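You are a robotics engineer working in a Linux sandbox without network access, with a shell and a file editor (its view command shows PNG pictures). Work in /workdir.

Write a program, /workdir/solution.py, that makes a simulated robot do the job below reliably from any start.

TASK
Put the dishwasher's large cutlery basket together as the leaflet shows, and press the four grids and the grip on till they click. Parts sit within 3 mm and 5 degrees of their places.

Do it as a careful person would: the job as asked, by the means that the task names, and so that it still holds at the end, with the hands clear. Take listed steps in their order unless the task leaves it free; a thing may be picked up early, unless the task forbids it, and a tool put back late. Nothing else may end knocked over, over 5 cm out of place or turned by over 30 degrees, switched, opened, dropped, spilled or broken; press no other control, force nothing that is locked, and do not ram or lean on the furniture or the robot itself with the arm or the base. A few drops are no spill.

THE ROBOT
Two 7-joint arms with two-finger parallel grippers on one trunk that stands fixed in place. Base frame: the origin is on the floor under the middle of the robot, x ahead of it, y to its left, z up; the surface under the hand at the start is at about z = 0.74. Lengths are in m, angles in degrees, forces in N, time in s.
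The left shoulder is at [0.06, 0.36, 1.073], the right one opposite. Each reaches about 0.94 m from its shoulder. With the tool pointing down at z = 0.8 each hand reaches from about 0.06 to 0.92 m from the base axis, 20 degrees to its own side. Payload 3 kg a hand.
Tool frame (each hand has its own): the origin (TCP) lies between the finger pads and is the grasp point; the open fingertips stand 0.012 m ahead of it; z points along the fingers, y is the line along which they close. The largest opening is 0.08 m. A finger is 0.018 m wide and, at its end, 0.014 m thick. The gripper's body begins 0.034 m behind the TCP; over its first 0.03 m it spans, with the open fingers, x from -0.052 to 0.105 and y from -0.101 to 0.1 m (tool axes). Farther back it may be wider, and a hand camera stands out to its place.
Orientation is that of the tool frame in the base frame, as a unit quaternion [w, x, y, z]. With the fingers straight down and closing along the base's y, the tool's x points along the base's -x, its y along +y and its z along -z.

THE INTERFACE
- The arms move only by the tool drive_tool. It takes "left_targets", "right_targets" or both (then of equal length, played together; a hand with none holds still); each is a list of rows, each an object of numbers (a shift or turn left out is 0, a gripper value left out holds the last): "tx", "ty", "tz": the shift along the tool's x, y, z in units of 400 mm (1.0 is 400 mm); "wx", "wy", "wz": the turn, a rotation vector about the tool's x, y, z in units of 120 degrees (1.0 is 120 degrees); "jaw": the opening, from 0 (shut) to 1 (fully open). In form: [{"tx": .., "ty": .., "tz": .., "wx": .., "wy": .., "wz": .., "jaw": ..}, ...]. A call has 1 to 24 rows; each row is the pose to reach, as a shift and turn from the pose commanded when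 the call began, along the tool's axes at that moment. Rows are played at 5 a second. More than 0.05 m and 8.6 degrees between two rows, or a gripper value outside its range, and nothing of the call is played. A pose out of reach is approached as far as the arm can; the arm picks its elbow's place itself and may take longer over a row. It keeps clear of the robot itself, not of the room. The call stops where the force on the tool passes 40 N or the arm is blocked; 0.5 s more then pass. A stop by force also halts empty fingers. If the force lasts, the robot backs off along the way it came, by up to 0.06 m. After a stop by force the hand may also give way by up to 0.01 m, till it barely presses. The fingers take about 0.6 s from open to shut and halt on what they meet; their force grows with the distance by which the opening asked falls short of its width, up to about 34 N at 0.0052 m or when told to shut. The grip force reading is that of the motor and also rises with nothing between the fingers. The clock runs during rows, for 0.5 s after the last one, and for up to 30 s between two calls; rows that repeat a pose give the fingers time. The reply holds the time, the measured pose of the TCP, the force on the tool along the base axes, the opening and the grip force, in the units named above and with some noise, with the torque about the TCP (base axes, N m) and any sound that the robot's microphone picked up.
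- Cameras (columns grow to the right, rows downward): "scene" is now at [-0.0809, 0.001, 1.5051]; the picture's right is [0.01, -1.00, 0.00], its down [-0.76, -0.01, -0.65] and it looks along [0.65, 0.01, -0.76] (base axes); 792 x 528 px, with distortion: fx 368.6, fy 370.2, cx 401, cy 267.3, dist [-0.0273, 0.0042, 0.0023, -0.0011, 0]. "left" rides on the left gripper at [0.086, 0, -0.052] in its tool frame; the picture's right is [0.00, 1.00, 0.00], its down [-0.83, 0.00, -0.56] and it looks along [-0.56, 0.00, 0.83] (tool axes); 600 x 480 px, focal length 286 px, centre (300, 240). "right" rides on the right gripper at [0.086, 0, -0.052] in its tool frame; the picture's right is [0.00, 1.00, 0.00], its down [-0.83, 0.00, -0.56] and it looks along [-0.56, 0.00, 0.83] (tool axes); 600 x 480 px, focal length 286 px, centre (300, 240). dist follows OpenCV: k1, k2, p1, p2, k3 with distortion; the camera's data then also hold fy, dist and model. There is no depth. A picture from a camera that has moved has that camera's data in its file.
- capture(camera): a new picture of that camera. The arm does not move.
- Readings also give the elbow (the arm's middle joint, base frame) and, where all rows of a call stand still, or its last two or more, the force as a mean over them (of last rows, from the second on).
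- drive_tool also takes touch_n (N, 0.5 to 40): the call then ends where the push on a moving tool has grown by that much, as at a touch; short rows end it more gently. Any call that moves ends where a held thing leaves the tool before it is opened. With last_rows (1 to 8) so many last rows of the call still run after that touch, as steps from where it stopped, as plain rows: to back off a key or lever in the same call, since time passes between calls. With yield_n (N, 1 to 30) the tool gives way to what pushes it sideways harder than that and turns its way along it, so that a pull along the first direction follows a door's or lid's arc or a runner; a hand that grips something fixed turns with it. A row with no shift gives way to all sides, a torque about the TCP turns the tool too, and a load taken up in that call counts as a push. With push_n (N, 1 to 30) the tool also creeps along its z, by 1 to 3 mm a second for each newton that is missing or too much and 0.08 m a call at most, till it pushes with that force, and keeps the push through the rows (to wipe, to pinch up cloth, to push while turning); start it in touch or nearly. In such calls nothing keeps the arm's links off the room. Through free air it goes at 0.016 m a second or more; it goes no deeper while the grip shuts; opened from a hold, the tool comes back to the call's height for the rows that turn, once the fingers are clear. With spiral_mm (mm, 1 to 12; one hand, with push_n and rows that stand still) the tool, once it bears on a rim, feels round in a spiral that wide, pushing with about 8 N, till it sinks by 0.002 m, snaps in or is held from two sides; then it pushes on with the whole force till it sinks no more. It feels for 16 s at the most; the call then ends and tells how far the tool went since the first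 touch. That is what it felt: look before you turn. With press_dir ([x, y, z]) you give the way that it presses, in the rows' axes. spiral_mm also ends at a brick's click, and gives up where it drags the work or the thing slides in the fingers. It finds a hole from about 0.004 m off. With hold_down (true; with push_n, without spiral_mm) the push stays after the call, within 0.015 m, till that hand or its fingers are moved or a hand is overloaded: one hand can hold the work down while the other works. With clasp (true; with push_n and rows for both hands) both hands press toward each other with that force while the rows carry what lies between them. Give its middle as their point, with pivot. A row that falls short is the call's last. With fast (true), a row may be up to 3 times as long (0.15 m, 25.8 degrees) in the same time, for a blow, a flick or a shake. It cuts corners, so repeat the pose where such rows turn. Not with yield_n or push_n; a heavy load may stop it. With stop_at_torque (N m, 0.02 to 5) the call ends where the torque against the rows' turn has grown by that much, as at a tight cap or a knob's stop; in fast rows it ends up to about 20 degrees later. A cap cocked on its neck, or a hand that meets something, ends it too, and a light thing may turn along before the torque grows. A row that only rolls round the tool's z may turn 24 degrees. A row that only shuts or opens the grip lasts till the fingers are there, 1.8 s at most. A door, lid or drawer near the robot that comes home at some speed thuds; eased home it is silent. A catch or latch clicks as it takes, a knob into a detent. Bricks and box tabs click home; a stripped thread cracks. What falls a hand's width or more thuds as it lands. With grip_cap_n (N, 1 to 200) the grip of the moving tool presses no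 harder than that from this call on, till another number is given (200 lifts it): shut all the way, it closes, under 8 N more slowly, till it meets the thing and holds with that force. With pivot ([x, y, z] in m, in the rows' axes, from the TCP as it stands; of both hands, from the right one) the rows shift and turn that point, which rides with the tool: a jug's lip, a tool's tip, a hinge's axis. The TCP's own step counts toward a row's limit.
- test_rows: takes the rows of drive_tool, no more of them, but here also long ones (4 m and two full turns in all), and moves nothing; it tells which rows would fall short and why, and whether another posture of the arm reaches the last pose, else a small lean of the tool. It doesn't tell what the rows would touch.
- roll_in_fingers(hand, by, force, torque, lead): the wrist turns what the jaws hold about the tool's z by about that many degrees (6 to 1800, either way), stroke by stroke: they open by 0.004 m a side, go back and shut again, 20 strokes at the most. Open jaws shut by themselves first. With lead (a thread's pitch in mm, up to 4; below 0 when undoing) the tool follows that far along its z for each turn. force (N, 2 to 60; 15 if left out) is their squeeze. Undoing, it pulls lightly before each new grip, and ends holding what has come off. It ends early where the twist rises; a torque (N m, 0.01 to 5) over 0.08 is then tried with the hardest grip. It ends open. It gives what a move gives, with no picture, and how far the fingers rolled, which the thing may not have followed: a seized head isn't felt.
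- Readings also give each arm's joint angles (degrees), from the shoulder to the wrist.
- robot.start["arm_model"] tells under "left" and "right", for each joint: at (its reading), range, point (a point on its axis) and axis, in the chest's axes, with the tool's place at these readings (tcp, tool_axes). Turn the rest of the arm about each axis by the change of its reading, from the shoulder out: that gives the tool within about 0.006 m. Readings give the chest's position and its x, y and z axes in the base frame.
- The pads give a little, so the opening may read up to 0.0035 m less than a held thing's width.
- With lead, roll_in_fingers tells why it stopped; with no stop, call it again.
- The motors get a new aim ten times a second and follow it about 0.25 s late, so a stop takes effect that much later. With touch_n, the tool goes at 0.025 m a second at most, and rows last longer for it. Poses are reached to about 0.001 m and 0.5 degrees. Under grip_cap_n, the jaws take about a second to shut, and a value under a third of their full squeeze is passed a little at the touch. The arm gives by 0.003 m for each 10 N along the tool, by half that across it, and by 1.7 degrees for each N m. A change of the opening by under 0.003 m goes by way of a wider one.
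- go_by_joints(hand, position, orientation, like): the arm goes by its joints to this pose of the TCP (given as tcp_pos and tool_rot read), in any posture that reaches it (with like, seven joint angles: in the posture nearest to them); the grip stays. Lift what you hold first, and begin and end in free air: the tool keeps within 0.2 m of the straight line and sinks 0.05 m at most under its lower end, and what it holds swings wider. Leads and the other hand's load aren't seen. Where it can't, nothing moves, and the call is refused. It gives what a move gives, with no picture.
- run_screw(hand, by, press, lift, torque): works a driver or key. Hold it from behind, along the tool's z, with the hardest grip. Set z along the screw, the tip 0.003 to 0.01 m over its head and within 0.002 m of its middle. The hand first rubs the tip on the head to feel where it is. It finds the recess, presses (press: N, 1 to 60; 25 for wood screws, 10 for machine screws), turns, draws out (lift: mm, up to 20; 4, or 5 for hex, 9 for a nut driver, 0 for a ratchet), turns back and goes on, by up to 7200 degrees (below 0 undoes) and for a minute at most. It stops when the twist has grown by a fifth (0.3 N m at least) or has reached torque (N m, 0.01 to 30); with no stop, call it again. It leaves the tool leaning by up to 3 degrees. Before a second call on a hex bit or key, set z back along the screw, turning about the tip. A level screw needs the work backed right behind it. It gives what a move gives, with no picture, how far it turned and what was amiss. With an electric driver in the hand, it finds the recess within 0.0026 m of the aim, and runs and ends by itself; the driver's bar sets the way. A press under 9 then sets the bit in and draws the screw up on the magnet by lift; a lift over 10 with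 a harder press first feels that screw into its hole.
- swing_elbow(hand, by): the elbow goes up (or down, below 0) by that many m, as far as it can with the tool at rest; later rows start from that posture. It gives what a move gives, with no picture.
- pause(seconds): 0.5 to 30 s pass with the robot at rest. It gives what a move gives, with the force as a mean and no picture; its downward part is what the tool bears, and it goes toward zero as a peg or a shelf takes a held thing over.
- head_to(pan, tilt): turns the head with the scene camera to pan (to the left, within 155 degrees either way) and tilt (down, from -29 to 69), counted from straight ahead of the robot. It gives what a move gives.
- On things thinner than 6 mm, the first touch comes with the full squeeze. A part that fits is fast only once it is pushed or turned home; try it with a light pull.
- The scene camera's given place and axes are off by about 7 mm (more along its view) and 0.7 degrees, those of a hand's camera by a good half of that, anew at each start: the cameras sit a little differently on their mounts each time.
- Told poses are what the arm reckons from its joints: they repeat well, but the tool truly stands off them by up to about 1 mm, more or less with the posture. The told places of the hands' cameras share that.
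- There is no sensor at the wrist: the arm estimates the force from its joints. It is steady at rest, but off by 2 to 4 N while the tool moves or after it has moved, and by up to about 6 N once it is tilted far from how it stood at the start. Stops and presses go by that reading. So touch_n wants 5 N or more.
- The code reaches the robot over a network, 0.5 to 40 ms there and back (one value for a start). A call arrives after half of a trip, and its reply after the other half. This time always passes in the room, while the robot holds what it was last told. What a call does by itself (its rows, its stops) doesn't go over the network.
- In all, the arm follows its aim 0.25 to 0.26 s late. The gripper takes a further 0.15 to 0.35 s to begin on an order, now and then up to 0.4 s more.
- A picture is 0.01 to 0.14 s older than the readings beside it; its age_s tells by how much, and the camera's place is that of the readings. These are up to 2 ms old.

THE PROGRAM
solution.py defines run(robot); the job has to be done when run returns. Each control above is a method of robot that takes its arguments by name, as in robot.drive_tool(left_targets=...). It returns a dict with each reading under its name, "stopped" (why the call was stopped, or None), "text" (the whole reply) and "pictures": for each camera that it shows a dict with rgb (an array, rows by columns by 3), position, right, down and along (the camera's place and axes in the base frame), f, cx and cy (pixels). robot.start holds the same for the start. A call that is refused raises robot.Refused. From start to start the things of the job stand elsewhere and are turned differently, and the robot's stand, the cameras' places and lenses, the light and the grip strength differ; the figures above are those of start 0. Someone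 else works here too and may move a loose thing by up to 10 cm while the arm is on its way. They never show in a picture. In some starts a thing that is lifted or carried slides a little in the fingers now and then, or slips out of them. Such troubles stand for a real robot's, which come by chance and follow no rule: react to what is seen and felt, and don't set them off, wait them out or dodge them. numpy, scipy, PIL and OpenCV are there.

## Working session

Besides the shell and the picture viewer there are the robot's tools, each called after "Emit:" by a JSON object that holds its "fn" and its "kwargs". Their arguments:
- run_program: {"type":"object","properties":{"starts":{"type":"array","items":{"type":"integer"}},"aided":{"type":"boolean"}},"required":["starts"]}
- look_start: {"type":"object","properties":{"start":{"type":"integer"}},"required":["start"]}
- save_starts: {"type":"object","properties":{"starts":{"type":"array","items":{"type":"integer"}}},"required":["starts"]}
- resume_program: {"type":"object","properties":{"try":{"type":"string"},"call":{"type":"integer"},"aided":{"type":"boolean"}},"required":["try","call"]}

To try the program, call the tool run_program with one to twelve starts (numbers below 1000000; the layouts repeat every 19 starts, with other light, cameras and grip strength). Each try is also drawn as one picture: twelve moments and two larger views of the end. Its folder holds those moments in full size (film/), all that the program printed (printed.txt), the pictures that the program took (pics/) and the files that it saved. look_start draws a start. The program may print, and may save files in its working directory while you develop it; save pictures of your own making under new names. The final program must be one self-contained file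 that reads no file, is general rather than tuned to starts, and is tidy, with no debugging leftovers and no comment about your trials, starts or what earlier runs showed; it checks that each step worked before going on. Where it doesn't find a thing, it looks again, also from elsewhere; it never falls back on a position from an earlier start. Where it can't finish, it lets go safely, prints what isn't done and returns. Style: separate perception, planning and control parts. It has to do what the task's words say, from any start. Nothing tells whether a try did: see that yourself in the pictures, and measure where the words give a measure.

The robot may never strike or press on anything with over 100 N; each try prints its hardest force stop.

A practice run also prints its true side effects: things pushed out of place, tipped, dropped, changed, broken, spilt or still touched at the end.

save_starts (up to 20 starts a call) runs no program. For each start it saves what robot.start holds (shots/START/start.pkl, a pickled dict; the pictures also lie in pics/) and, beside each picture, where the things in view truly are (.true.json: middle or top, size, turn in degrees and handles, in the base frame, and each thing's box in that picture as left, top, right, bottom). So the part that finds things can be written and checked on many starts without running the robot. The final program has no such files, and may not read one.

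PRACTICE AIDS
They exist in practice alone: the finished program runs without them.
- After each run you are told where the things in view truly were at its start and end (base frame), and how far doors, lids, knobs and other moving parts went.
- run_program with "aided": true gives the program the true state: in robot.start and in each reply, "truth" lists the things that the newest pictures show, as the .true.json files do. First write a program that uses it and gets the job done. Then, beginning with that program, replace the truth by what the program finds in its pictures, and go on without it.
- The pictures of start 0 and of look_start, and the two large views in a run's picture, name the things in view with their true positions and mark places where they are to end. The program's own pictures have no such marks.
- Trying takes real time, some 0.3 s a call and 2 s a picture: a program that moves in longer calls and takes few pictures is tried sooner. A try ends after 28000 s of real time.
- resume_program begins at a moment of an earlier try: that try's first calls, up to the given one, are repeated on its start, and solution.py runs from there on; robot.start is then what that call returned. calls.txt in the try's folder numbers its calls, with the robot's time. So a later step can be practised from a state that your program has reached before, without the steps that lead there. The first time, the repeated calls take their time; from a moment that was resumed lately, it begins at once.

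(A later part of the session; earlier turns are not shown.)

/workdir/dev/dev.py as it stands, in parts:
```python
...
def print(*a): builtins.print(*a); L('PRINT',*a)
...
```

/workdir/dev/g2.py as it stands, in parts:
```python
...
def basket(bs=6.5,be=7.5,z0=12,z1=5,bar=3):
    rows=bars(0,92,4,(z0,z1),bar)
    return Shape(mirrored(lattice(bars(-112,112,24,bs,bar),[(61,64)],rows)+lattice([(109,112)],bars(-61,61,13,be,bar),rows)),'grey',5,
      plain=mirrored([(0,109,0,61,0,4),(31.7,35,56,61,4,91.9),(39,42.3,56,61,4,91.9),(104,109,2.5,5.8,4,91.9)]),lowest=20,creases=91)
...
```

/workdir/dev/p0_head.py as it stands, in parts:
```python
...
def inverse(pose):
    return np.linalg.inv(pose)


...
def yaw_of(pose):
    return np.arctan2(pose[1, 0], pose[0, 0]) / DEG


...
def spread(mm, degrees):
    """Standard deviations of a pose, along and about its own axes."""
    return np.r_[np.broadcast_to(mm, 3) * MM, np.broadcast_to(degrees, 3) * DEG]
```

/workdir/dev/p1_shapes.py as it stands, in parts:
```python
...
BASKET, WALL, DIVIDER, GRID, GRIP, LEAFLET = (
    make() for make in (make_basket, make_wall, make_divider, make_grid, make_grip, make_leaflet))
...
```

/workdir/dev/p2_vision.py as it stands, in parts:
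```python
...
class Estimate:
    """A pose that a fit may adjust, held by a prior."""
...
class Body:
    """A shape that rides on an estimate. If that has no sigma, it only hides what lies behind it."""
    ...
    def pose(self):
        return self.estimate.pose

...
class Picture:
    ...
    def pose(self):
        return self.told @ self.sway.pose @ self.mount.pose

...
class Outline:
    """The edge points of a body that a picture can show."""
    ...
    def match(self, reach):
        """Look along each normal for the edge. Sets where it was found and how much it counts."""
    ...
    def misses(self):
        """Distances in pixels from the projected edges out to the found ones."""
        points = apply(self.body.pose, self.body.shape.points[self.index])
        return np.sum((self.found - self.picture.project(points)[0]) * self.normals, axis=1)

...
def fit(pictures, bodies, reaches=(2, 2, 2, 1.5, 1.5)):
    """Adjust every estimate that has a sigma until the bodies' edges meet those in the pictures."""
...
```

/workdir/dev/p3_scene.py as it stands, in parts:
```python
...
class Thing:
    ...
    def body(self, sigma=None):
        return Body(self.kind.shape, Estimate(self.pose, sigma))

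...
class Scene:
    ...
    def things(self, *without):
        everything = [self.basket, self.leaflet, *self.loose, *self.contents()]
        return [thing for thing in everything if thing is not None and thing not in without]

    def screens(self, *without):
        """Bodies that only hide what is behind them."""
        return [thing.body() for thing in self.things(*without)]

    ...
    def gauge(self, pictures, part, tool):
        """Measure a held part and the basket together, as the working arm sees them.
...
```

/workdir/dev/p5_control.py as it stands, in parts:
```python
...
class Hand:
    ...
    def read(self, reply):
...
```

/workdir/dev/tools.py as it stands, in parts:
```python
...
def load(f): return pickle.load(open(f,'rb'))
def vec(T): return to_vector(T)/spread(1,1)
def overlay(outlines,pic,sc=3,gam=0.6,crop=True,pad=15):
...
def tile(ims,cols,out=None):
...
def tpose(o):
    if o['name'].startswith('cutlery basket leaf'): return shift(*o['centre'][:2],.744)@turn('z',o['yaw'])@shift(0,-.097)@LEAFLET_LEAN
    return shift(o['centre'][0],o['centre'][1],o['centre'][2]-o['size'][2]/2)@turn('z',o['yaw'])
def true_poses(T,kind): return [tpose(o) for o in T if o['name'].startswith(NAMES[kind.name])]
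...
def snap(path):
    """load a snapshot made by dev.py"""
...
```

```bash
cd /workdir; sed -n 400,470p runs/038_start124/log.txt | cut -c1-220; ls runs/038_start124 | grep gauge; cat dev/tools.py dev/t_snap.py
```

```text
   259 l t=567 n=12 p=[776.7  81.6 865.9] y=-84 l=1 F=[ 2.  2. -0.] g=4.3 T8 [ 32  56 -18  17  61]
  > enter correction [ 0.89  0.09 -0.02 -0.29  0.16  0.14]
   260 l t=570 n=12 p=[776.8  80.5 849.6] y=-84 l=1 F=[-1.  0.  5.] g=4.3 T8 heard: snap [ 32  58 -17  17  60]
  > enter grid True [-0.21  0.06  0.21  0.2   0.19  0.14]
   261 l t=571 n=1 p=[776.8  80.5 849.5] y=-84 l=1 F=[ 2. -1. -1.] g=20.2  [ 32  57 -17  17  60]
   262 l t=572 n=3 p=[776.1  80.4 906.4] y=-84 l=1 F=[ 1.  0. -0.] g=20.2  [ 32  53 -17  16  65]
== step 8 grid call 262 real 1041 cpu 273
   264 r t=576 n=14 p=[ 493.  -425.6  921.7] y=-0 l=5 F=[0. 2. 0.] g=79.9  [-32  -2  24   0  42]
   265 pic right
      track grid [ 0.86 -1.6  -0.07 -0.62 -0.56  0.  ] 0.91/0.91/326
  > confirm 0.3s True grid [ 541.3 -426.7  741.8] yaw 52.4 lean 4.8 err [-0.7  0.3 -0.8] -0.6
   267 r t=579 n=9 p=[ 539.  -427.2  827.7] y=53 l=5 F=[-0.  2.  0.] g=79.9  [-37  18  26 -22  18]
   268 pic right
      track grid [ 0.02  0.14 -0.13 -0.18 -0.16  0.35] 0.89/0.83/646
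  > confirm 0.7s True grid [ 541.3 -426.6  741.6] yaw 52.7 lean 5.0 err [-0.8  0.4 -0.9] -0.3
   270 r t=580 n=2 p=[ 539.  -425.6  812.9] y=53 l=5 F=[ 0.  2. -0.] g=24.8  [-34  20  22 -26  16]
   271 r t=583 n=9 p=[ 539.  -426.8  767. ] y=52 l=5 F=[1. 2. 1.] g=24.8 T8 [-28  27  14 -31  10]
   272 r t=584 n=1 p=[ 539.  -426.8  767.2] y=52 l=5 F=[0. 2. 1.] g=4.3  [-28  27  14 -31  10]
   273 r t=585 n=3 p=[ 538.7 -426.7  807.5] y=52 l=5 F=[0. 2. 0.] g=4.3  [-34  21  22 -26  15]
   275 l t=590 n=19 p=[ 380.4  518.6 1079.4] y=15 l=0 F=[-0.  1.  1.] g=20.2  [ 12 -42 -34 -23  69]
   277 r t=595 n=22 p=[713.   73.8 917.1] y=96 l=0 F=[-1.  1. -1.] g=4.3  [ 16  61  35 -31  73]
   279 l t=599 n=12 p=[ 568.3  197.4 1016.2] y=-40 l=25 F=[2. 0. 2.] g=79.9  [ 63  -9 -46  10  20]
   280 pic left
   281 pic right
      track basket [-1.07 -0.92 -0.4  -0.46  0.04  0.05] 0.69/0.69/98
      track basket [-3.4  -5.94 -0.41 -0.32  0.1  -4.09] 0.69/0.69/96
      track basket [-3.12 10.95 -0.88  0.11  0.12  3.07] 0.46/0.46/78
      track basket [-0.81  0.35 -0.02 -0.26  0.06 -0.04] 0.46/0.46/195
  > gauge 9.1s False 0.32/0.32/134 sway [0. 0. 0. 0. 0. 0.]
        basket [754.2   4.1 740. ] yaw 96.7 lean 0.0 err [0.2 1.1 0. ] -0.3
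        grid [712.8  74.  891.6] yaw 96.7 lean 0.1 err [-0.2  0.  -1.9] -0.3
   283 l t=610 n=8 p=[424.7  37.6 941.9] y=-10 l=35 F=[1. 1. 2.] g=79.9  [ 27  -2  11 -79  15]
   284 pic left
      track basket [ 0.99  2.22 -0.57  0.31 -0.11  1.94] 0.55/0.55/131
      track basket [-3.   -3.86 -0.16  0.39 -0.15 -4.17] 0.69/0.69/104
      track basket [ 19.47 -11.78  -1.53   0.19  -0.04   1.29] 0.48/0.48/90
      track basket [-15.67  14.39  -1.47   0.02   0.18  -6.55] 0.61/0.61/53
      track basket [-6.68 -5.6   2.67  0.05 -0.18  0.85] 0.53/0.53/48
   286 r t=623 n=3 p=[709.8  72.6 918.1] y=98 l=0 F=[1. 2. 0.] g=4.3  [ 15  60  35 -31  72]
   288 l t=625 n=7 p=[532.7 176.2 997.8] y=-30 l=30 F=[ 0. -1. -1.] g=79.9  [ 64 -11 -46 -11   7]
   289 pic left
   290 pic right
      track basket [-3.42 -4.47  0.64 -0.04  0.08 -3.  ] 0.56/0.56/97
      track basket [-3.1  -6.26  0.05  0.19 -0.14  0.48] 0.63/0.63/96
      track basket [-1.89 -1.56  0.45 -0.15 -0.02 -1.83] 0.47/0.47/206
  > gauge 9.4s False 0.27/0.27/122 sway [0. 0. 0. 0. 0. 0.]
        basket [751.8   4.8 740. ] yaw 98.6 lean 0.0 err [-2.2  1.8  0. ] 1.6
        grid [709.6  72.8 892.6] yaw 98.6 lean 0.1 err [-0.4 -0.2 -0.9] 0.6
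   292 l t=636 n=4 p=[ 557.6  210.5 1042.9] y=-40 l=15 F=[ 0. -1. -1.] g=79.9  [ 67 -14 -51  -8  38]
   293 pic left
      track basket [-9.03 -5.82 -1.59  0.17  0.17 -1.95] 0.57/0.57/85
      track basket [-13.98  -6.3   -1.48   0.18   0.08  -3.32] 0.61/0.61/85
      track basket [-7.46  2.1  -0.32 -0.02  0.02 -0.31] 0.60/0.60/31
      track basket [-1.06 -9.94 -0.18 -0.01 -0.01  3.08] 0.51/0.51/25
   295 l t=648 n=10 p=[346.4  -0.5 969.5] y=0 l=30 F=[ 1. -1. -0.] g=79.9  [ 50 -10   4 -50  31]
   296 pic left
      track basket [-3.07  6.66  1.37  0.06  0.04 -1.84] 0.54/0.54/128
      track basket [ 6.77 -6.56 -1.14 -0.01 -0.07  0.81] 0.70/0.70/110
      track basket [ 6.    2.11  0.44 -0.18  0.17 -1.95] 0.45/0.45/74
      track basket [-15.01  13.42  -2.18  -0.12  -0.41  -5.81] 0.69/0.69/65
   298 r t=661 n=2 p=[706.4  70.1 917.6] y=97 l=0 F=[-0.  3.  0.] g=4.3  [ 14  59  35 -31  71]
   300 l t=663 n=8 p=[502.2 145.  978.9] y=-20 l=35 F=[ 1. -0.  0.] g=79.9  [ 33  -6 -17 -65  -2]
   301 pic left
   302 pic right
      track basket [  1.   -10.17  -0.98   0.07  -0.06  -0.15] 0.67/0.67/92
      track basket [-2.17 -0.39 -1.22 -0.01 -0.05  1.78] 0.59/0.59/95
      track basket [ 1.67 -8.53  0.23 -0.28 -0.28  0.12] 0.45/0.45/226
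  > gauge 10.0s False 0.25/0.25/119 sway [0. 0. 0. 0. 0. 0.]
        basket [745.7   0.8 740. ] yaw 96.8 lean 0.0 err [-8.3 -2.2  0. ] -0.2
        grid [706.2  70.4 892.1] yaw 97.1 lean 0.1 err [ 0.2 -0.7 -1.4] 0.1
   304 l t=675 n=5 p=[ 417.3  137.9 1063.9] y=-10 l=10 F=[ 1.  0. -0.] g=79.9  [ 56 -28 -22 -20  50]
s061_gauge.pkl
s066_gauge.pkl
s091_gauge.pkl
s119_gauge.pkl
s147_gauge.pkl
s173_gauge.pkl
s209_gauge.pkl
s233_gauge.pkl
s257_gauge.pkl
s281_gauge.pkl
s290_gauge.pkl
s302_gauge.pkl
s314_gauge.pkl
s326_gauge.pkl
s335_gauge.pkl
s344_gauge.pkl
s362_gauge.pkl
s374_gauge.pkl
s386_gauge.pkl
s398_gauge.pkl
s407_gauge.pkl
s414_gauge.pkl
s439_gauge.pkl
import pickle,glob,sys,os,time
_d=os.path.dirname(os.path.abspath(__file__))
for _f in sorted(glob.glob(_d+'/p[0-9]_*.py')): exec(compile(open(_f).read(),_f,'exec'))
np.set_printoptions(precision=2,suppress=True,linewidth=170)
def load(f): return pickle.load(open(f,'rb'))
def vec(T): return to_vector(T)/spread(1,1)
def overlay(outlines,pic,sc=3,gam=0.6,crop=True,pad=15):
    im=(255*(pic.rgb[...,::-1]/255.)**gam).astype(np.uint8)
    im=cv2.resize(im,None,fx=sc,fy=sc,interpolation=cv2.INTER_CUBIC); allp=[]
    for o in outlines:
        if o.picture is not pic: continue
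        o.locate(); m=o.left_over if hasattr(o,'left_over') else np.zeros(len(o.index)); w=getattr(o,'weights',np.ones(len(m)))
        for p,mm,ww in zip(o.pixels[o.room>0],m[o.room>0],w[o.room>0]):
            c=(0,255,0) if abs(mm)<0.6 and ww>0.2 else ((0,0,255) if ww>0.2 else (255,128,0))
            q=((p+0.5)*sc-0.5)*16
            cv2.circle(im,(int(q[0]),int(q[1])),16,c,-1,cv2.LINE_AA,4)
        allp.append(o.pixels)
    if crop and allp and len(np.concatenate(allp)):
        a=np.concatenate(allp); lo=np.maximum((a.min(0)-pad)*sc,0).astype(int); hi=((a.max(0)+pad)*sc).astype(int)
        im=im[lo[1]:hi[1],lo[0]:hi[0]]
    return np.ascontiguousarray(im[::-1,::-1])
def tile(ims,cols,out=None):
    rows=[]
    for i in range(0,len(ims),cols):
        r=ims[i:i+cols]; h=max(a.shape[0] for a in r)
        rows.append(np.hstack([np.pad(a,((0,h-a.shape[0]),(0,4),(0,0))) for a in r]))
    w=max(a.shape[1] for a in rows)
    m=np.vstack([np.pad(a,((0,4),(0,w-a.shape[1]),(0,0))) for a in rows])
    if out: cv2.imwrite('/workdir/pics/'+out+'.png',m)
    return m
def rect(pic,T,u,v,w,ur,vr,ppm=8,gam=0.6,tick=10):
    """rectify onto the plane: axis u horizontally, v vertically (up), third coordinate w (mm)"""
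    U=np.arange(ur[0],ur[1],1/ppm);V=np.arange(vr[1],vr[0],-1/ppm)
    P=np.full((len(V),len(U),3),float(w));P[...,u]=U[None];P[...,v]=V[:,None]
    px=pic.project(apply(T,P.reshape(-1,3)*MM))[0].reshape(len(V),len(U),2)
    raw=sample(pic.rgb.astype(np.float32),px).clip(0,255)
    im=np.ascontiguousarray((255*(raw[...,::-1]/255.)**gam).astype(np.uint8))
    for a in range(int(np.ceil(ur[0])),int(ur[1])+1):
        x=int(round((a-ur[0])*ppm)); cv2.line(im,(x,0),(x,12 if a%5==0 else 5),(0,255,255),1)
        if a%tick==0: cv2.putText(im,str(a),(x-8,24),0,0.4,(0,255,255),1)
    for a in range(int(np.ceil(vr[0])),int(vr[1])+1):
        y=int(round((vr[1]-a)*ppm)); cv2.line(im,(0,y),(12 if a%5==0 else 5,y),(0,255,255),1)
        if a%tick==0: cv2.putText(im,str(a),(14,y+4),0,0.4,(0,255,255),1)
    return im
def edges_along(pic,T,a,b,avg,n=9,thr=3,tone='white'):
    """edges met on the segment a..b (mm), averaged over +-avg"""
    a,b,avg=map(lambda q:np.array(q,float),(a,b,avg)); L=np.linalg.norm(b-a); s=np.arange(0,L,0.05)
    P=a+s[None,:,None]*(b-a)/L+np.linspace(-1,1,n)[:,None,None]*avg
    px=pic.project(apply(T,P.reshape(-1,3)*MM))[0].reshape(n,len(s),2)
    from scipy.ndimage import gaussian_filter1d
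    from scipy.signal import find_peaks
    pr=sample(pic.layer(tone),px).mean(0)[:,None]; g=gaussian_filter1d(pr,4,axis=0,order=1)*20
    m=np.sqrt((g**2).mean(1)); k=int(np.argmax(abs(b-a)))
    return ' '.join('%.2f%s'%(a[k]+s[i]*(b-a)[k]/L,'+' if g[i].sum()>0 else '-') for i in find_peaks(m,height=thr,prominence=thr/2)[0])

def tune(make,par,steps,pics,bodies,others=(),rounds=2):
    def loss(par):
        S=make(**par); bs=[Body(S,b.pose,b.sigma) for b in bodies]
        outs=fit(pics,bs+list(others),(2,1.5))
        r=np.concatenate([o.left_over[o.weights>0.2] for o in outs])
        return np.mean(r**2/(r**2+0.3**2)),bs
    best,bs=loss(par); print('start',round(best,4))
    for r in range(rounds):
        for k in steps:
            for sg in (1,-1):
                while True:
                    q=dict(par); q[k]=round(q[k]+sg*steps[k],3); l,b2=loss(q)
                    if l<best-1e-4: best,par,bodies=l,q,b2
                    else: break
        print(round(best,4),par)
    return par
def rundir(i): return '/workdir/runs/%s_start%d/'%('010' if i<12 else '011',i)
def survey_pic(i,n):
    d=load(rundir(i)+n+'.pkl'); p=Picture(d['pic'],Estimate(np.eye(4)),[Body(fingers(.08),Estimate(d['pose']))]); p.truth=d['truth']; return p
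def truths(i):
    out={}
    for n in ('r0','l0','l1','r1'):
        for o in load(rundir(i)+n+'.pkl')['truth']:
            if 'yaw' in o: out[o['name'],tuple(o['centre'])]=o
    return list(out.values())
NAMES={'basket':'large','handle wall':'handle wall','divider':'small','grid':'spoon','grip':'handle grip','leaflet':'cutlery basket leaf'}
def tpose(o):
    if o['name'].startswith('cutlery basket leaf'): return shift(*o['centre'][:2],.744)@turn('z',o['yaw'])@shift(0,-.097)@LEAFLET_LEAN
    return shift(o['centre'][0],o['centre'][1],o['centre'][2]-o['size'][2]/2)@turn('z',o['yaw'])
def true_poses(T,kind): return [tpose(o) for o in T if o['name'].startswith(NAMES[kind.name])]
def bgr(p,g=.7): return np.ascontiguousarray((255*(p.rgb[::-1,::-1,::-1]/255.)**g).astype(np.uint8))
def snap(path):
    """load a snapshot made by dev.py"""
    path=path if path.startswith('/') else glob.glob('/workdir/runs/'+path+'*')[0]
    d=os.path.dirname(path); seen={}
    def un(o):
        if not isinstance(o,tuple): return o
        t,v=o
        if t=='G': return eval(v)
        if t=='rgb': return np.ascontiguousarray(cv2.imread(d+'/c'+v+'.png')[...,::-1])
        if t=='set': return {un(x) for x in v}
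        if t=='list': return [un(x) for x in v]
        if t=='dict': return {k:un(x) for k,x in v.items()}
        if v.get('_id') in seen: return seen[v['_id']]
        x=object.__new__(globals()[t])
        if '_id' in v: seen[v['_id']]=x
        x.__dict__.update({k:un(y) for k,y in v.items()})
        if t=='Picture': x._layers={}
        if t=='Scene' and not hasattr(x,'dropped'): x.dropped=set()
        if t=='Scene' and not hasattr(x,'posts'): x.posts=np.zeros((1,3))
        if t=='Thing': x.tried=[]
        return x
    return un(load(path))
def show(pics,bodies,out,sc=2,cols=2,crop=True):
    outs=[]
    for p in pics:
        for b in bodies:
            if getattr(b,'show',True):
                o=Outline(p,b,bodies); o.match(1.5); o.left_over=o.misses(); outs.append(o)
    tile([overlay(outs,p,sc,crop=crop) for p in pics],cols,out)
def regauge(f,sc=4,pad=25,what='part'):
    _,S,pics,part,tool=snap(f); p0=part.pose; b=S.gauge(pics,part,tool)
    hb=part.body(); bb=S.basket.body(); sc_=S.screens(S.basket); outs=[]
    for p in pics:
        for body in ([hb] if what=='part' else [bb]):
            o=Outline(p,body,[hb,bb,*sc_]); o.match(1.5); o.left_over=o.misses(); outs.append(o)
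    return [overlay(outs,p,sc,pad=pad) for p in pics],S,part,tool,b
# replay snapshots: python3 t_snap.py KIND RUN...
exec(open('/workdir/dev/tools.py').read())
def terr(kind,pose,T):
    c=apply(pose,kind.shape.bounds.mean(0)); T=[o for o in T if o['name'].startswith(NAMES[kind.name]) and 'centre' in o and 'yaw' in o]
    if not T: return None
    o=min(T,key=lambda o:np.linalg.norm(c-o['centre']))
    return np.r_[(c-o['centre'])*1000,(yaw_of(pose)-o['yaw']+90)%180-90]
_fit=fit; _last=[]
def fit(pictures,bodies,*a):
    o=_fit(pictures,bodies,*a); _last[:]=[b for b in bodies if b.estimate.sigma is not None]; return o
_track=track; _tr=[]
def track(*a,**k):
    b=_track(*a,**k); _tr.append(b); return b
def q(bs): return ' '.join('%.2f/%.2f/%d'%(b.support,b.weakest,b.count) for b in bs)
def f1(a): return '['+' '.join('%4.1f'%x for x in a)+']'
what=sys.argv[1]
for run in sys.argv[2:]:
    for f in sorted(glob.glob('/workdir/runs/%s/s*_%s*.pkl'%(run,what)) if '/' not in run else glob.glob('/workdir/runs/%s*_%s*.pkl'%(run,what))):
        name,S,*a=snap(f); n=os.path.basename(f)[1:4]; d=os.path.dirname(f); _tr.clear(); t=time.time()
        T=load(d+'/truth%s.pkl'%n) if os.path.exists(d+'/truth%s.pkl'%n) else None
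        if name=='calibrate':
            r=S.calibrate(*a); s='%s %s | %s | %s %s'%(r,f1(vec(a[0].pose)),q(_tr),q(_last),f1(terr(BASKET,S.basket.pose,T)) if T else '')
        if name=='confirm':
            r=S.confirm(*a); s='%s %s %s %s'%(r,a[0].kind.name,q(_tr),f1(terr(a[0].kind,a[0].pose,T)) if T else '')
        if name=='gauge':
            p0=a[1].pose; r=S.gauge(*a); s='%s %s %s moved %s'%(r is not None,a[1].kind.name[-7:],q(_last),f1(vec(inverse(p0)@a[1].pose)[[0,2,4]]))
            if T and r is not None:
                e=terr(a[1].kind,a[1].pose,T)-terr(BASKET,r,T); e[:3]=a[1].pose[:3,:3].T@e[:3]; s+=' rel err '+f1(e)
        if name=='offset_from_seat':
            r=S.offset_from_seat(*a); s=str(None if r is None else f1(vec(r)))
        print(os.path.basename(d)[-7:],n,'%.1fs'%(time.time()-t),s,flush=True)
```

```bash
cd /workdir/dev; cat > t124.py <<'EOF'
exec(open('/workdir/dev/tools.py').read())
ims=[]
for s in ('s281','s257'):
    _,S,pics,part,tool=snap('038_start124/'+s)
    bb=S.basket.body(); hb=part.body(); sc=S.screens(S.basket); outs=[]
    for p in pics:
        o=Outline(p,bb,[bb,hb,*sc]); o.match(1.5); o.left_over=o.misses(); outs.append(o)
        print(s,(o.room>0).sum(),((abs(o.left_over)<.6)&(o.weights>.2)&(o.room>0)).sum())
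    ims+=[overlay(outs,p,2,pad=20) for p in pics]
tile(ims,2,'a')
EOF
python3 t124.py; cat p1_shapes.py
```

```text
s281 411 63
s281 134 77
s257 383 166
s257 408 136

# ======================================================================================
# The parts. Sizes in mm; each frame has x along the part and z up
# ======================================================================================

class Shape:
    """A union of boxes, with points sampled along its convex edges."""

    def __init__(self, boxes=(), tone=None, spacing=4.0, plain=(), lowest=-np.inf, top=np.inf):
        """Boxes are (x0, x1, y0, y1, z0, z1); plain ones hide things but give no edge points.

        Edges count from the height `lowest` up, where they stand against the background; from the
        height `top` up they also count where they show by their shading alone.
        """
        self.boxes = np.sort(np.reshape(list(boxes) + list(plain), (-1, 3, 2)), axis=2).transpose(0, 2, 1) * MM
        self.bounds = np.array([self.boxes[:, 0].min(axis=0), self.boxes[:, 1].max(axis=0)])
        self.corners = np.array([corner for box in self.boxes for corner in itertools.product(*box.T)])
        self.tone = tone
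        points, tangents, faces = [np.zeros((0, 3))], [np.zeros((0, 3))], [np.zeros((0, 2, 3))]
        for box, axis, i, j in itertools.product(self.boxes[:len(boxes)], range(3), (0, 1), (0, 1)):
            u, v = (axis + 1) % 3, (axis + 2) % 3
            length = box[1, axis] - box[0, axis]
            count = max(1, round(length / (spacing * MM)))
            line = np.zeros((count, 3))
            line[:, axis] = box[0, axis] + (np.arange(count) + 0.5) * length / count
            line[:, u], line[:, v] = box[i, u], box[j, v]
            first, second, along = np.eye(3)[u] * (2 * i - 1), np.eye(3)[v] * (2 * j - 1), np.eye(3)[axis]
            line = line[line[:, 2] >= lowest * MM]
            for a, b, c in itertools.product((-1, 1), (-1, 1), (-6, 6)):
                if (a, b) != (-1, -1):
                    line = line[self.distance(line + 0.1 * MM * (a * first + b * second + c * along)) > 0]
            points.append(line)
            tangents.append(np.tile(along, (len(line), 1)))
            faces.append(np.tile([first, second], (len(line), 1, 1)))
        self.points, self.tangents, self.faces = map(np.concatenate, (points, tangents, faces))
        self.creases = self.points[:, 2] >= top * MM
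        self.outward = self.faces.sum(axis=1)
        self.outward[self.creases & (self.outward[:, 2] > 0), 2] = 0

    def distance(self, points):
        """How far each point is from the shape; 0 inside it."""
        gaps = np.maximum(np.maximum(self.boxes[:, 0] - points[:, None], points[:, None] - self.boxes[:, 1]), 0)
        return np.sqrt(np.min(np.sum(gaps ** 2, axis=2), axis=1))

    def skin(self, spacing):
        """Points all over the boxes' faces."""
        faces = []
        for low, high in self.boxes:
            ticks = [np.linspace(a, b, int(np.ceil((b - a) / spacing)) + 1) for a, b in zip(low, high)]
            block = np.stack(np.meshgrid(*ticks), axis=-1).reshape(-1, 3)
            faces.append(block[np.any((block == low) | (block == high), axis=1)])
        return np.concatenate(faces)


def bars(low, high, windows, border, bar=3.0):
    """Spans of the frame and the bars of a row of equal windows."""
    first, last = np.broadcast_to(border, 2)
    pitch = (high - low - first - last + bar) / windows
    inner = [low + first + k * pitch for k in range(1, windows)]
    return [(low, low + first)] + [(end - bar, end) for end in inner] + [(high - last, high)]


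def lattice(xs, ys, zs):
    """Boxes of a panel with windows, from its bars' spans along each axis (one span: its thickness)."""
    spans = [xs, ys, zs]
    whole = [(each[0][0], each[-1][1]) for each in spans]
    return [sum(whole[:axis] + [span] + whole[axis + 1:], ())
            for axis in range(3) if len(spans[axis]) > 1 for span in spans[axis]]


def mirrored(boxes):
    """The boxes with their mirror images in x and in y."""
    images = {tuple(np.sort(np.reshape(box, (3, 2)) * [[x], [y], [1]]).ravel())
              for box in boxes for x in (1, -1) for y in (1, -1)}
    return sorted(images)


class Kind:
    """A sort of thing: its detailed shape, a plain hull to search and to steer by, and how it is fitted.

    A picture has to bear out `least` of its edge points for it to count as found. `widths` are what the fingers
    close on, along its y and, where they can, its x, and `tips` is the height on it that they reach down to. `depth`
    is how far it travels from its first touch to its seat.
    """

    def __init__(self, name, shape, hull, least, tips=0.0, widths=(), depth=0.0, clicks=False):
        self.name, self.shape, self.hull, self.least, self.clicks = name, shape, hull, least, clicks
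        self.tips, self.widths, self.depth = tips * MM, np.multiply(widths, MM), depth * MM
        self.sure = 0.7 if shape.tone == "orange" else 0.45     # the share of its edges that a picture must bear out
        self.middle = hull.bounds.mean(axis=0)
        self.skin = hull.skin(8 * MM)

    def resting(self, attitude=np.eye(4), height=0.0):
        """Its pose when it rests in an attitude at a height above the table, with its middle over the origin."""
        pose = attitude @ shift(*-self.middle)
        return raised(pose, TABLE + height - apply(pose, self.shape.corners)[:, 2].min())


def make_basket():
    rows = bars(0, 92, 4, (9, 6.8), 2.6)
    side = lattice(bars(-112, 112, 24, 6.1, 2.6), [(61, 64)], rows)
    end = lattice([(109, 112)], bars(-61, 61, 13, 5.8, 2.6), rows)
    floor = [(-109, 109, -61, 61, 0, 4)]
    ribs = [(31.7, 35, 56, 61, 4, 91.9), (39, 42.3, 56, 61, 4, 91.9), (104, 109, 2.5, 5.8, 4, 91.9)]
    shape = Shape(mirrored(side + end), "dark", 5, floor + mirrored(ribs), lowest=20, top=91)
    return Kind("basket", shape, Shape([(-112, 112, -64, 64, 0, 92)], "dark", 9), 250)


def make_wall():
    panel = lattice(bars(-108.5, 108.5, 23, 6, 2.8), [(-2, 2)], bars(0, 88, 4, 6, 2.8))
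    handle = [(24.5, 31.5, -2.4, 2.4, 88, 118), (-31.5, 31.5, -2.4, 2.4, 118, 128)]
    ribs = [(31.7, 35, -7, 7, 0, 87.9), (39, 42.3, -7, 7, 0, 87.9)]
    shape = Shape(panel + mirrored(handle), "dark", 4, mirrored(ribs), top=87)
    hull = Shape([(-108.5, 108.5, -2, 2, 0, 88)] + mirrored(handle), "dark", 8)
    return Kind("handle wall", shape, hull, 180, tips=112, widths=[4], depth=88)


def make_divider():
    panel = lattice(bars(-29.1, 29.1, 5, 6.2, 3.4), [(-1.55, 1.55)], bars(0, 88, 4, (5.5, 6.2), 3.4))
    hull = Shape([(-29.1, 29.1, -1.5, 1.5, 0, 88)], "white", 5)
    return Kind("divider", Shape(panel, "white", 3, top=0), hull, 90, tips=72, widths=[3], depth=88)


def make_grid():
    plate = lattice(bars(-37, 37, 4, 5, 3.1), bars(-30.5, 30.5, 4, 5, 3.1), [(8, 11)])
    fin = [(-15, 15, -2.5, 2.5, 11, 25)]
    skirts = mirrored([(31.5, 34, -12, 12, 0, 8), (-15.5, 15.5, 25.5, 28, 0, 8)])
    shape = Shape(plate, "orange", 2.5, fin + skirts, lowest=10.9, top=10.9)
    hull = Shape([(-37, 37, -30.5, 30.5, 8, 11)], "orange", 5, fin + [(-32, 32, -26, 26, 0, 8)])
    return Kind("grid", shape, hull, 60, tips=14, widths=[5, 30], depth=8, clicks=True)


def make_grip():
    block = [(-36.3, 36.3, -7, 7, 0, 16)]
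    shape, hull = Shape(block, "orange", 1.5), Shape(block, "orange", 3)
    return Kind("grip", shape, hull, 50, tips=4.5, widths=[14, 72.6], depth=10, clicks=True)


def make_leaflet():
    """Its board, which leans back; the frame's z runs up along it."""
    board = [(-210, 210, 0, 2, 0, 301)]
    return Kind("leaflet", Shape(board, "white", 8), Shape(board, "white", 15), 40)


BASKET, WALL, DIVIDER, GRID, GRIP, LEAFLET = (
    make() for make in (make_basket, make_wall, make_divider, make_grid, make_grip, make_leaflet))

TABLE = 0.74
TRAY_FLOOR = 4 * MM
TALLEST = 0.14              # nothing but the leaflet stands higher above the table
LEAFLET_LEAN = turn("x", -30)
# The slotted posts that a plate stands in on its tray, in the plate's frame
POSTS = {WALL: Shape(plain=mirrored([(61, 89, -6, 6, 0, 24)])), DIVIDER: Shape(plain=[(-14, 14, -6, 6, 0, 24)])}
# How a plate may come to rest after a fall: flat, propped up by something, or leaning against it
FALLEN = [turn("y", roll) @ turn("x", pitch)
          for pitch, roll in ((90, 0), (75, 0), (90, 15), (60, 0), (75, 15), (75, -15), (40, 0), (20, 0))]

# The leaflet's steps: each part with its seat in the basket's frame
STEPS = [(WALL, shift(z=4 * MM)),
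         *[(DIVIDER, shift(x * 37 * MM, y * 31.5 * MM, 4 * MM) @ turn("z", 90)) for x in (-1, 1) for y in (-1, 1)],
         *[(GRID, shift(x * 73.8 * MM, y * 31.5 * MM, 84 * MM)) for x in (-1, 1) for y in (-1, 1)],
         (GRIP, shift(z=122 * MM))]

# The hand in the tool's frame
CAMERA = shift(0.0866, 0, -0.052) @ turn("y", -34.18) @ turn("z", 90)
PALM = Shape(plain=[(-32, 32, -103, 103, -105, -35), (-52, 60, -30, 30, -120, -55), (60, 108, -22, 22, -90, -32),
                    (-65, 65, -65, 65, -300, -120)])
KNUCKLES = Shape(plain=[(-34, 34, -103, 103, -60, -33)])      # what the hand's own camera sees of the palm
WIDE = 0.08


@functools.lru_cache(maxsize=64)
def fingers(gap):
    """The two fingers in the tool's frame, a little larger than they are."""
    inner = gap / MM / 2 - 1.5
    boxes = [(-11, 11, inner, inner + 18, -14, 13), (-14, 14, inner + 4, inner + 30, -45, -14)]
    return Shape(plain=mirrored(boxes))
```

View /workdir/pics/a.png

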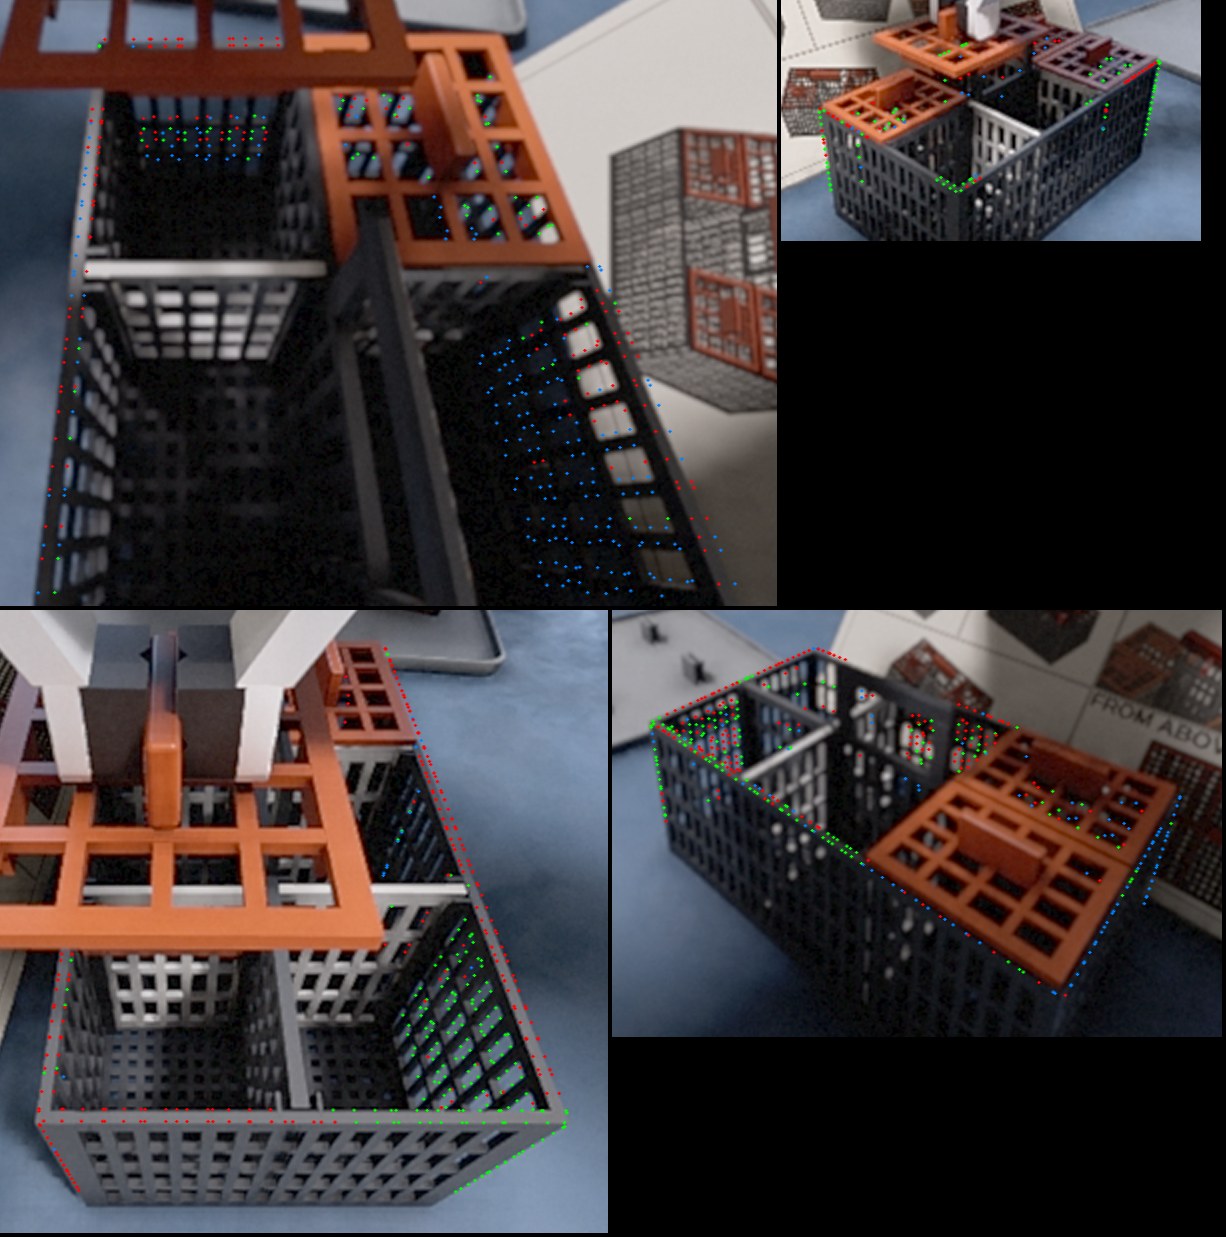

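```bash
cd /workdir/dev; cat > t_seat.py <<'EOF'
exec(open('/workdir/dev/tools.py').read())
for d in sorted(glob.glob('/workdir/runs/023_*')+glob.glob('/workdir/runs/03[08]_*')):
    fs=sorted(glob.glob(d+'/s*_gauge.pkl'))
    if not fs: continue
    n=os.path.basename(fs[-1])[1:4]
    if not os.path.exists(d+'/truth%s.pkl'%n): continue
    T=load(d+'/truth%s.pkl'%n)
    B=true_poses([o for o in T if 'yaw' in o],BASKET)
    if not B: continue
    s=''
    for o in T:
        if o['name'].startswith('spoon') and 'yaw' in o:
            p=inverse(B[0])@tpose(o)
            if abs(p[2,3]-.084)<.004: s+=' [%5.1f %5.1f %4.1f %4.1f]'%(*(p[:3,3]*1000),(yaw_of(p)+90)%180-90)
    print(os.path.basename(d),s)
print(T[0])
EOF
python3 t_seat.py; ls /workdir/runs | sed 's/_start.*//' | uniq -c
```

```text
023_start57  [-73.9 -31.3 85.5  0.0] [-74.2  31.7 85.5  0.0] [ 73.4 -32.2 85.5 -1.0] [ 73.0  30.7 85.5  0.0]
023_start58  [ 73.9  31.8 85.5  0.0] [-73.1  30.8 85.5  0.0] [ 73.9 -32.0 85.5  0.0] [-72.9 -32.0 85.5  0.0]
023_start59  [-73.5  32.1 85.5  0.0] [-73.9 -30.6 85.5  0.0] [ 73.3  31.8 85.5  0.0] [ 73.8 -31.1 85.5  0.0]
023_start61  [ 73.5 -31.5 85.5 -1.0] [-74.0 -31.7 85.5  0.0] [-73.5  31.5 85.5  0.0] [ 74.0  31.7 85.5  0.0]
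023_start65  [-74.4 -30.5 85.5  0.0] [-73.5  32.3 85.5 -1.0] [ 73.5 -32.3 85.5  0.0] [ 73.4  30.7 85.5 -1.0]
023_start66  [-73.7  31.5 85.5  0.0] [-74.1 -31.9 85.5  0.0] [ 73.8 -32.5 85.5  0.0] [ 73.2  30.8 85.5  0.0]
023_start67  [ 73.5  32.3 85.5  0.0] [ 73.9 -30.2 85.5  0.0] [-73.4 -31.3 85.5  0.0] [-74.7  31.3 85.5  0.0]
023_start69  [-74.4  32.2 85.5  1.0] [-74.2 -31.5 85.5  0.0] [ 73.3  31.9 85.5  0.0] [ 73.4 -31.8 85.5  0.0]
023_start71  [-73.4 -31.9 85.5  0.0] [ 73.8 -32.2 85.5  0.0] [ 73.5  30.9 85.5  0.0] [-73.7  31.2 85.5  0.0]
023_start72  [ 73.9  30.2 85.5  0.0] [-73.7 -31.2 85.5  0.0] [ 73.5 -32.3 85.5 -1.0] [-73.4  31.3 85.5  0.0]
023_start73  [-73.8 -31.5 85.5  0.0] [-73.4  31.3 85.5  0.0] [ 74.2 -31.8 85.5  0.0] [ 73.8  31.5 85.5  0.0]
023_start75  [ 73.8  30.6 85.5  0.0] [-74.2 -31.5 85.5 -1.0] [ 73.1 -32.5 85.5 -1.0] [-73.5  31.6 85.5  0.0]
030_start118  [ 73.4 -32.5 85.5 -1.0] [-74.0 -31.7 85.5  0.0] [-73.5  31.5 85.5 -1.0] [ 74.0  30.7 85.5 -1.0]
030_start75  [ 73.3  31.9 85.5  0.0] [-74.2 -31.5 85.5  0.0] [ 73.5 -31.6 85.5  0.0] [-74.8  31.1 85.5  0.0]
030_start80  [ 73.6 -30.5 85.5  0.0] [-74.0 -31.7 85.5  0.0] [-73.5  31.5 85.5  0.0] [ 74.0  31.7 85.5  0.0]
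030_start94  [ 74.2  31.5 85.5  0.0] [-72.9 -31.0 85.5 -1.0] [ 74.4 -32.0 85.5 -1.0] [-73.5  31.6 85.5  0.0]
038_start124  [-73.7  31.2 85.5 -1.0] [ 73.6 -32.2 85.5  0.0] [-73.4 -31.3 85.5  0.0] [ 74.4  31.2 85.5  0.0]
038_start126  [-74.6  31.6 85.5  0.0] [-74.2 -31.5 85.5  0.0] [ 72.9  31.0 85.5  0.0] [ 73.2 -32.2 85.5  0.0]
{'name': 'large cutlery basket', 'centre': [0.752, 0.21, 0.786], 'size': [0.224, 0.128, 0.092], 'yaw': -67.0, 'tilt': 0, 'foot_top_z': [0.74, 0.832]}
      1 002
      1 003
      1 004
      1 005
      1 006
      1 007
      1 008
      1 009
     12 010
      7 011
      1 012
      1 013
      3 014
      6 015
     12 016
      6 017
      6 018
      2 019
      3 020
      1 021
      6 022
     12 023
     12 024
      1 025
     12 026
      3 027
      4 028
      2 029
      4 030
      1 031
     12 032
      1 033
      1 034
      1 035
      1 036
      1 037
      2 038
```

```bash
cd /workdir/dev; cat > t_seat2.py <<'EOF'
exec(open('/workdir/dev/tools.py').read())
rows=[]
for d in sorted(glob.glob('/workdir/runs/023_*')[:8]+glob.glob('/workdir/runs/030_*')):
    for f in sorted(glob.glob(d+'/s*_gauge.pkl')):
        _,S,pics,part,tool=snap(f)
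        if len(S.fitted) not in (6,7): continue
        b=S.gauge(pics,part,tool)
        if b is None: continue
        for k,seat in S.fitted[5:]:
            others=[t.body() for t in S.things() if not (t.kind is GRID and np.linalg.norm((t.pose-S.basket.pose@seat)[:3,3])<1e-3)]+[part.body()]
            g=Body(GRID.shape,Estimate(b@seat,spread(2,(.3,.3,2))))
            fit(pics,[g,*others],(3,2,2,1.5))
            if g.count>150:
                v=vec(inverse(b@seat)@g.pose); sg=np.sign(seat[:2,3]); rows.append(np.r_[v[:2]*sg,v[2],v[5]])
                print(os.path.basename(d),seat[:2,3]*1000,v,'%.2f/%d'%(g.support,g.count),flush=True)
rows=np.array(rows); print(rows.mean(0),rows.std(0))
EOF
time python3 t_seat2.py
```

```text
023_start57 [-73.8 -31.5] [ 0.05  0.22  0.09 -0.03 -0.02  0.05] 0.85/524
023_start59 [-73.8 -31.5] [-0.25  0.3   0.12  0.01 -0.17  0.15] 0.87/363
023_start61 [-73.8 -31.5] [-0.07  0.16  0.18  0.11 -0.02 -0.2 ] 0.83/322
023_start61 [-73.8 -31.5] [ 0.55 -0.95 -0.01  0.23 -0.09 -0.22] 0.81/220
023_start61 [-73.8  31.5] [ 0.32 -0.6  -0.17  0.06 -0.   -0.96] 0.76/354
023_start66 [-73.8 -31.5] [-0.5   0.71  0.64  0.1  -0.04  0.04] 0.83/508
023_start67 [-73.8 -31.5] [ 0.17  0.13 -0.19  0.11 -0.15 -0.28] 0.93/373
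023_start67 [-73.8 -31.5] [ 0.76 -0.27 -0.06  0.35 -0.03 -0.2 ] 0.95/297
023_start67 [-73.8  31.5] [ 0.24 -0.64  0.62  0.27  0.04 -0.18] 0.93/445
023_start72 [-73.8 -31.5] [ 0.11  0.13 -0.04  0.11 -0.17  0.01] 0.85/344
023_start72 [-73.8 -31.5] [ 0.   -0.97  0.72  0.28  0.11 -0.35] 0.84/230
023_start72 [-73.8  31.5] [ 0.3  -0.44  0.1   0.22  0.02 -0.16] 0.89/397
023_start73 [-73.8 -31.5] [-0.1   0.25  0.05  0.08 -0.11 -0.08] 0.88/357
023_start75 [-73.8 -31.5] [ 0.12  0.06 -0.29  0.22 -0.1  -0.25] 0.94/575
030_start118 [-73.8 -31.5] [ 0.05  0.2  -0.06 -0.01 -0.21 -0.2 ] 0.87/347
030_start118 [-73.8 -31.5] [-0.18  0.54  0.49  0.19 -0.06 -0.16] 0.91/305
030_start118 [-73.8  31.5] [-0.01 -0.48 -1.17  0.19 -0.19  0.09] 0.90/399
030_start75 [-73.8 -31.5] [-0.08  0.34 -0.03  0.27 -0.13  0.21] 0.92/569
030_start80 [-73.8 -31.5] [ 0.07  0.22 -0.29 -0.01 -0.09  0.1 ] 0.93/366
030_start80 [-73.8 -31.5] [ 0.06 -0.05  0.36  0.15  0.01  0.04] 0.97/311
030_start80 [-73.8  31.5] [-0.12 -0.47  0.43  0.22  0.03 -0.28] 0.94/440
030_start94 [-73.8 -31.5] [ 0.03  0.21  0.02  0.03 -0.12 -0.57] 0.94/570
[-0.07 -0.18  0.07 -0.16] [0.26 0.42 0.4  0.25]
real	3m4.360s
user	2m58.873s
sys	0m7.162s
```

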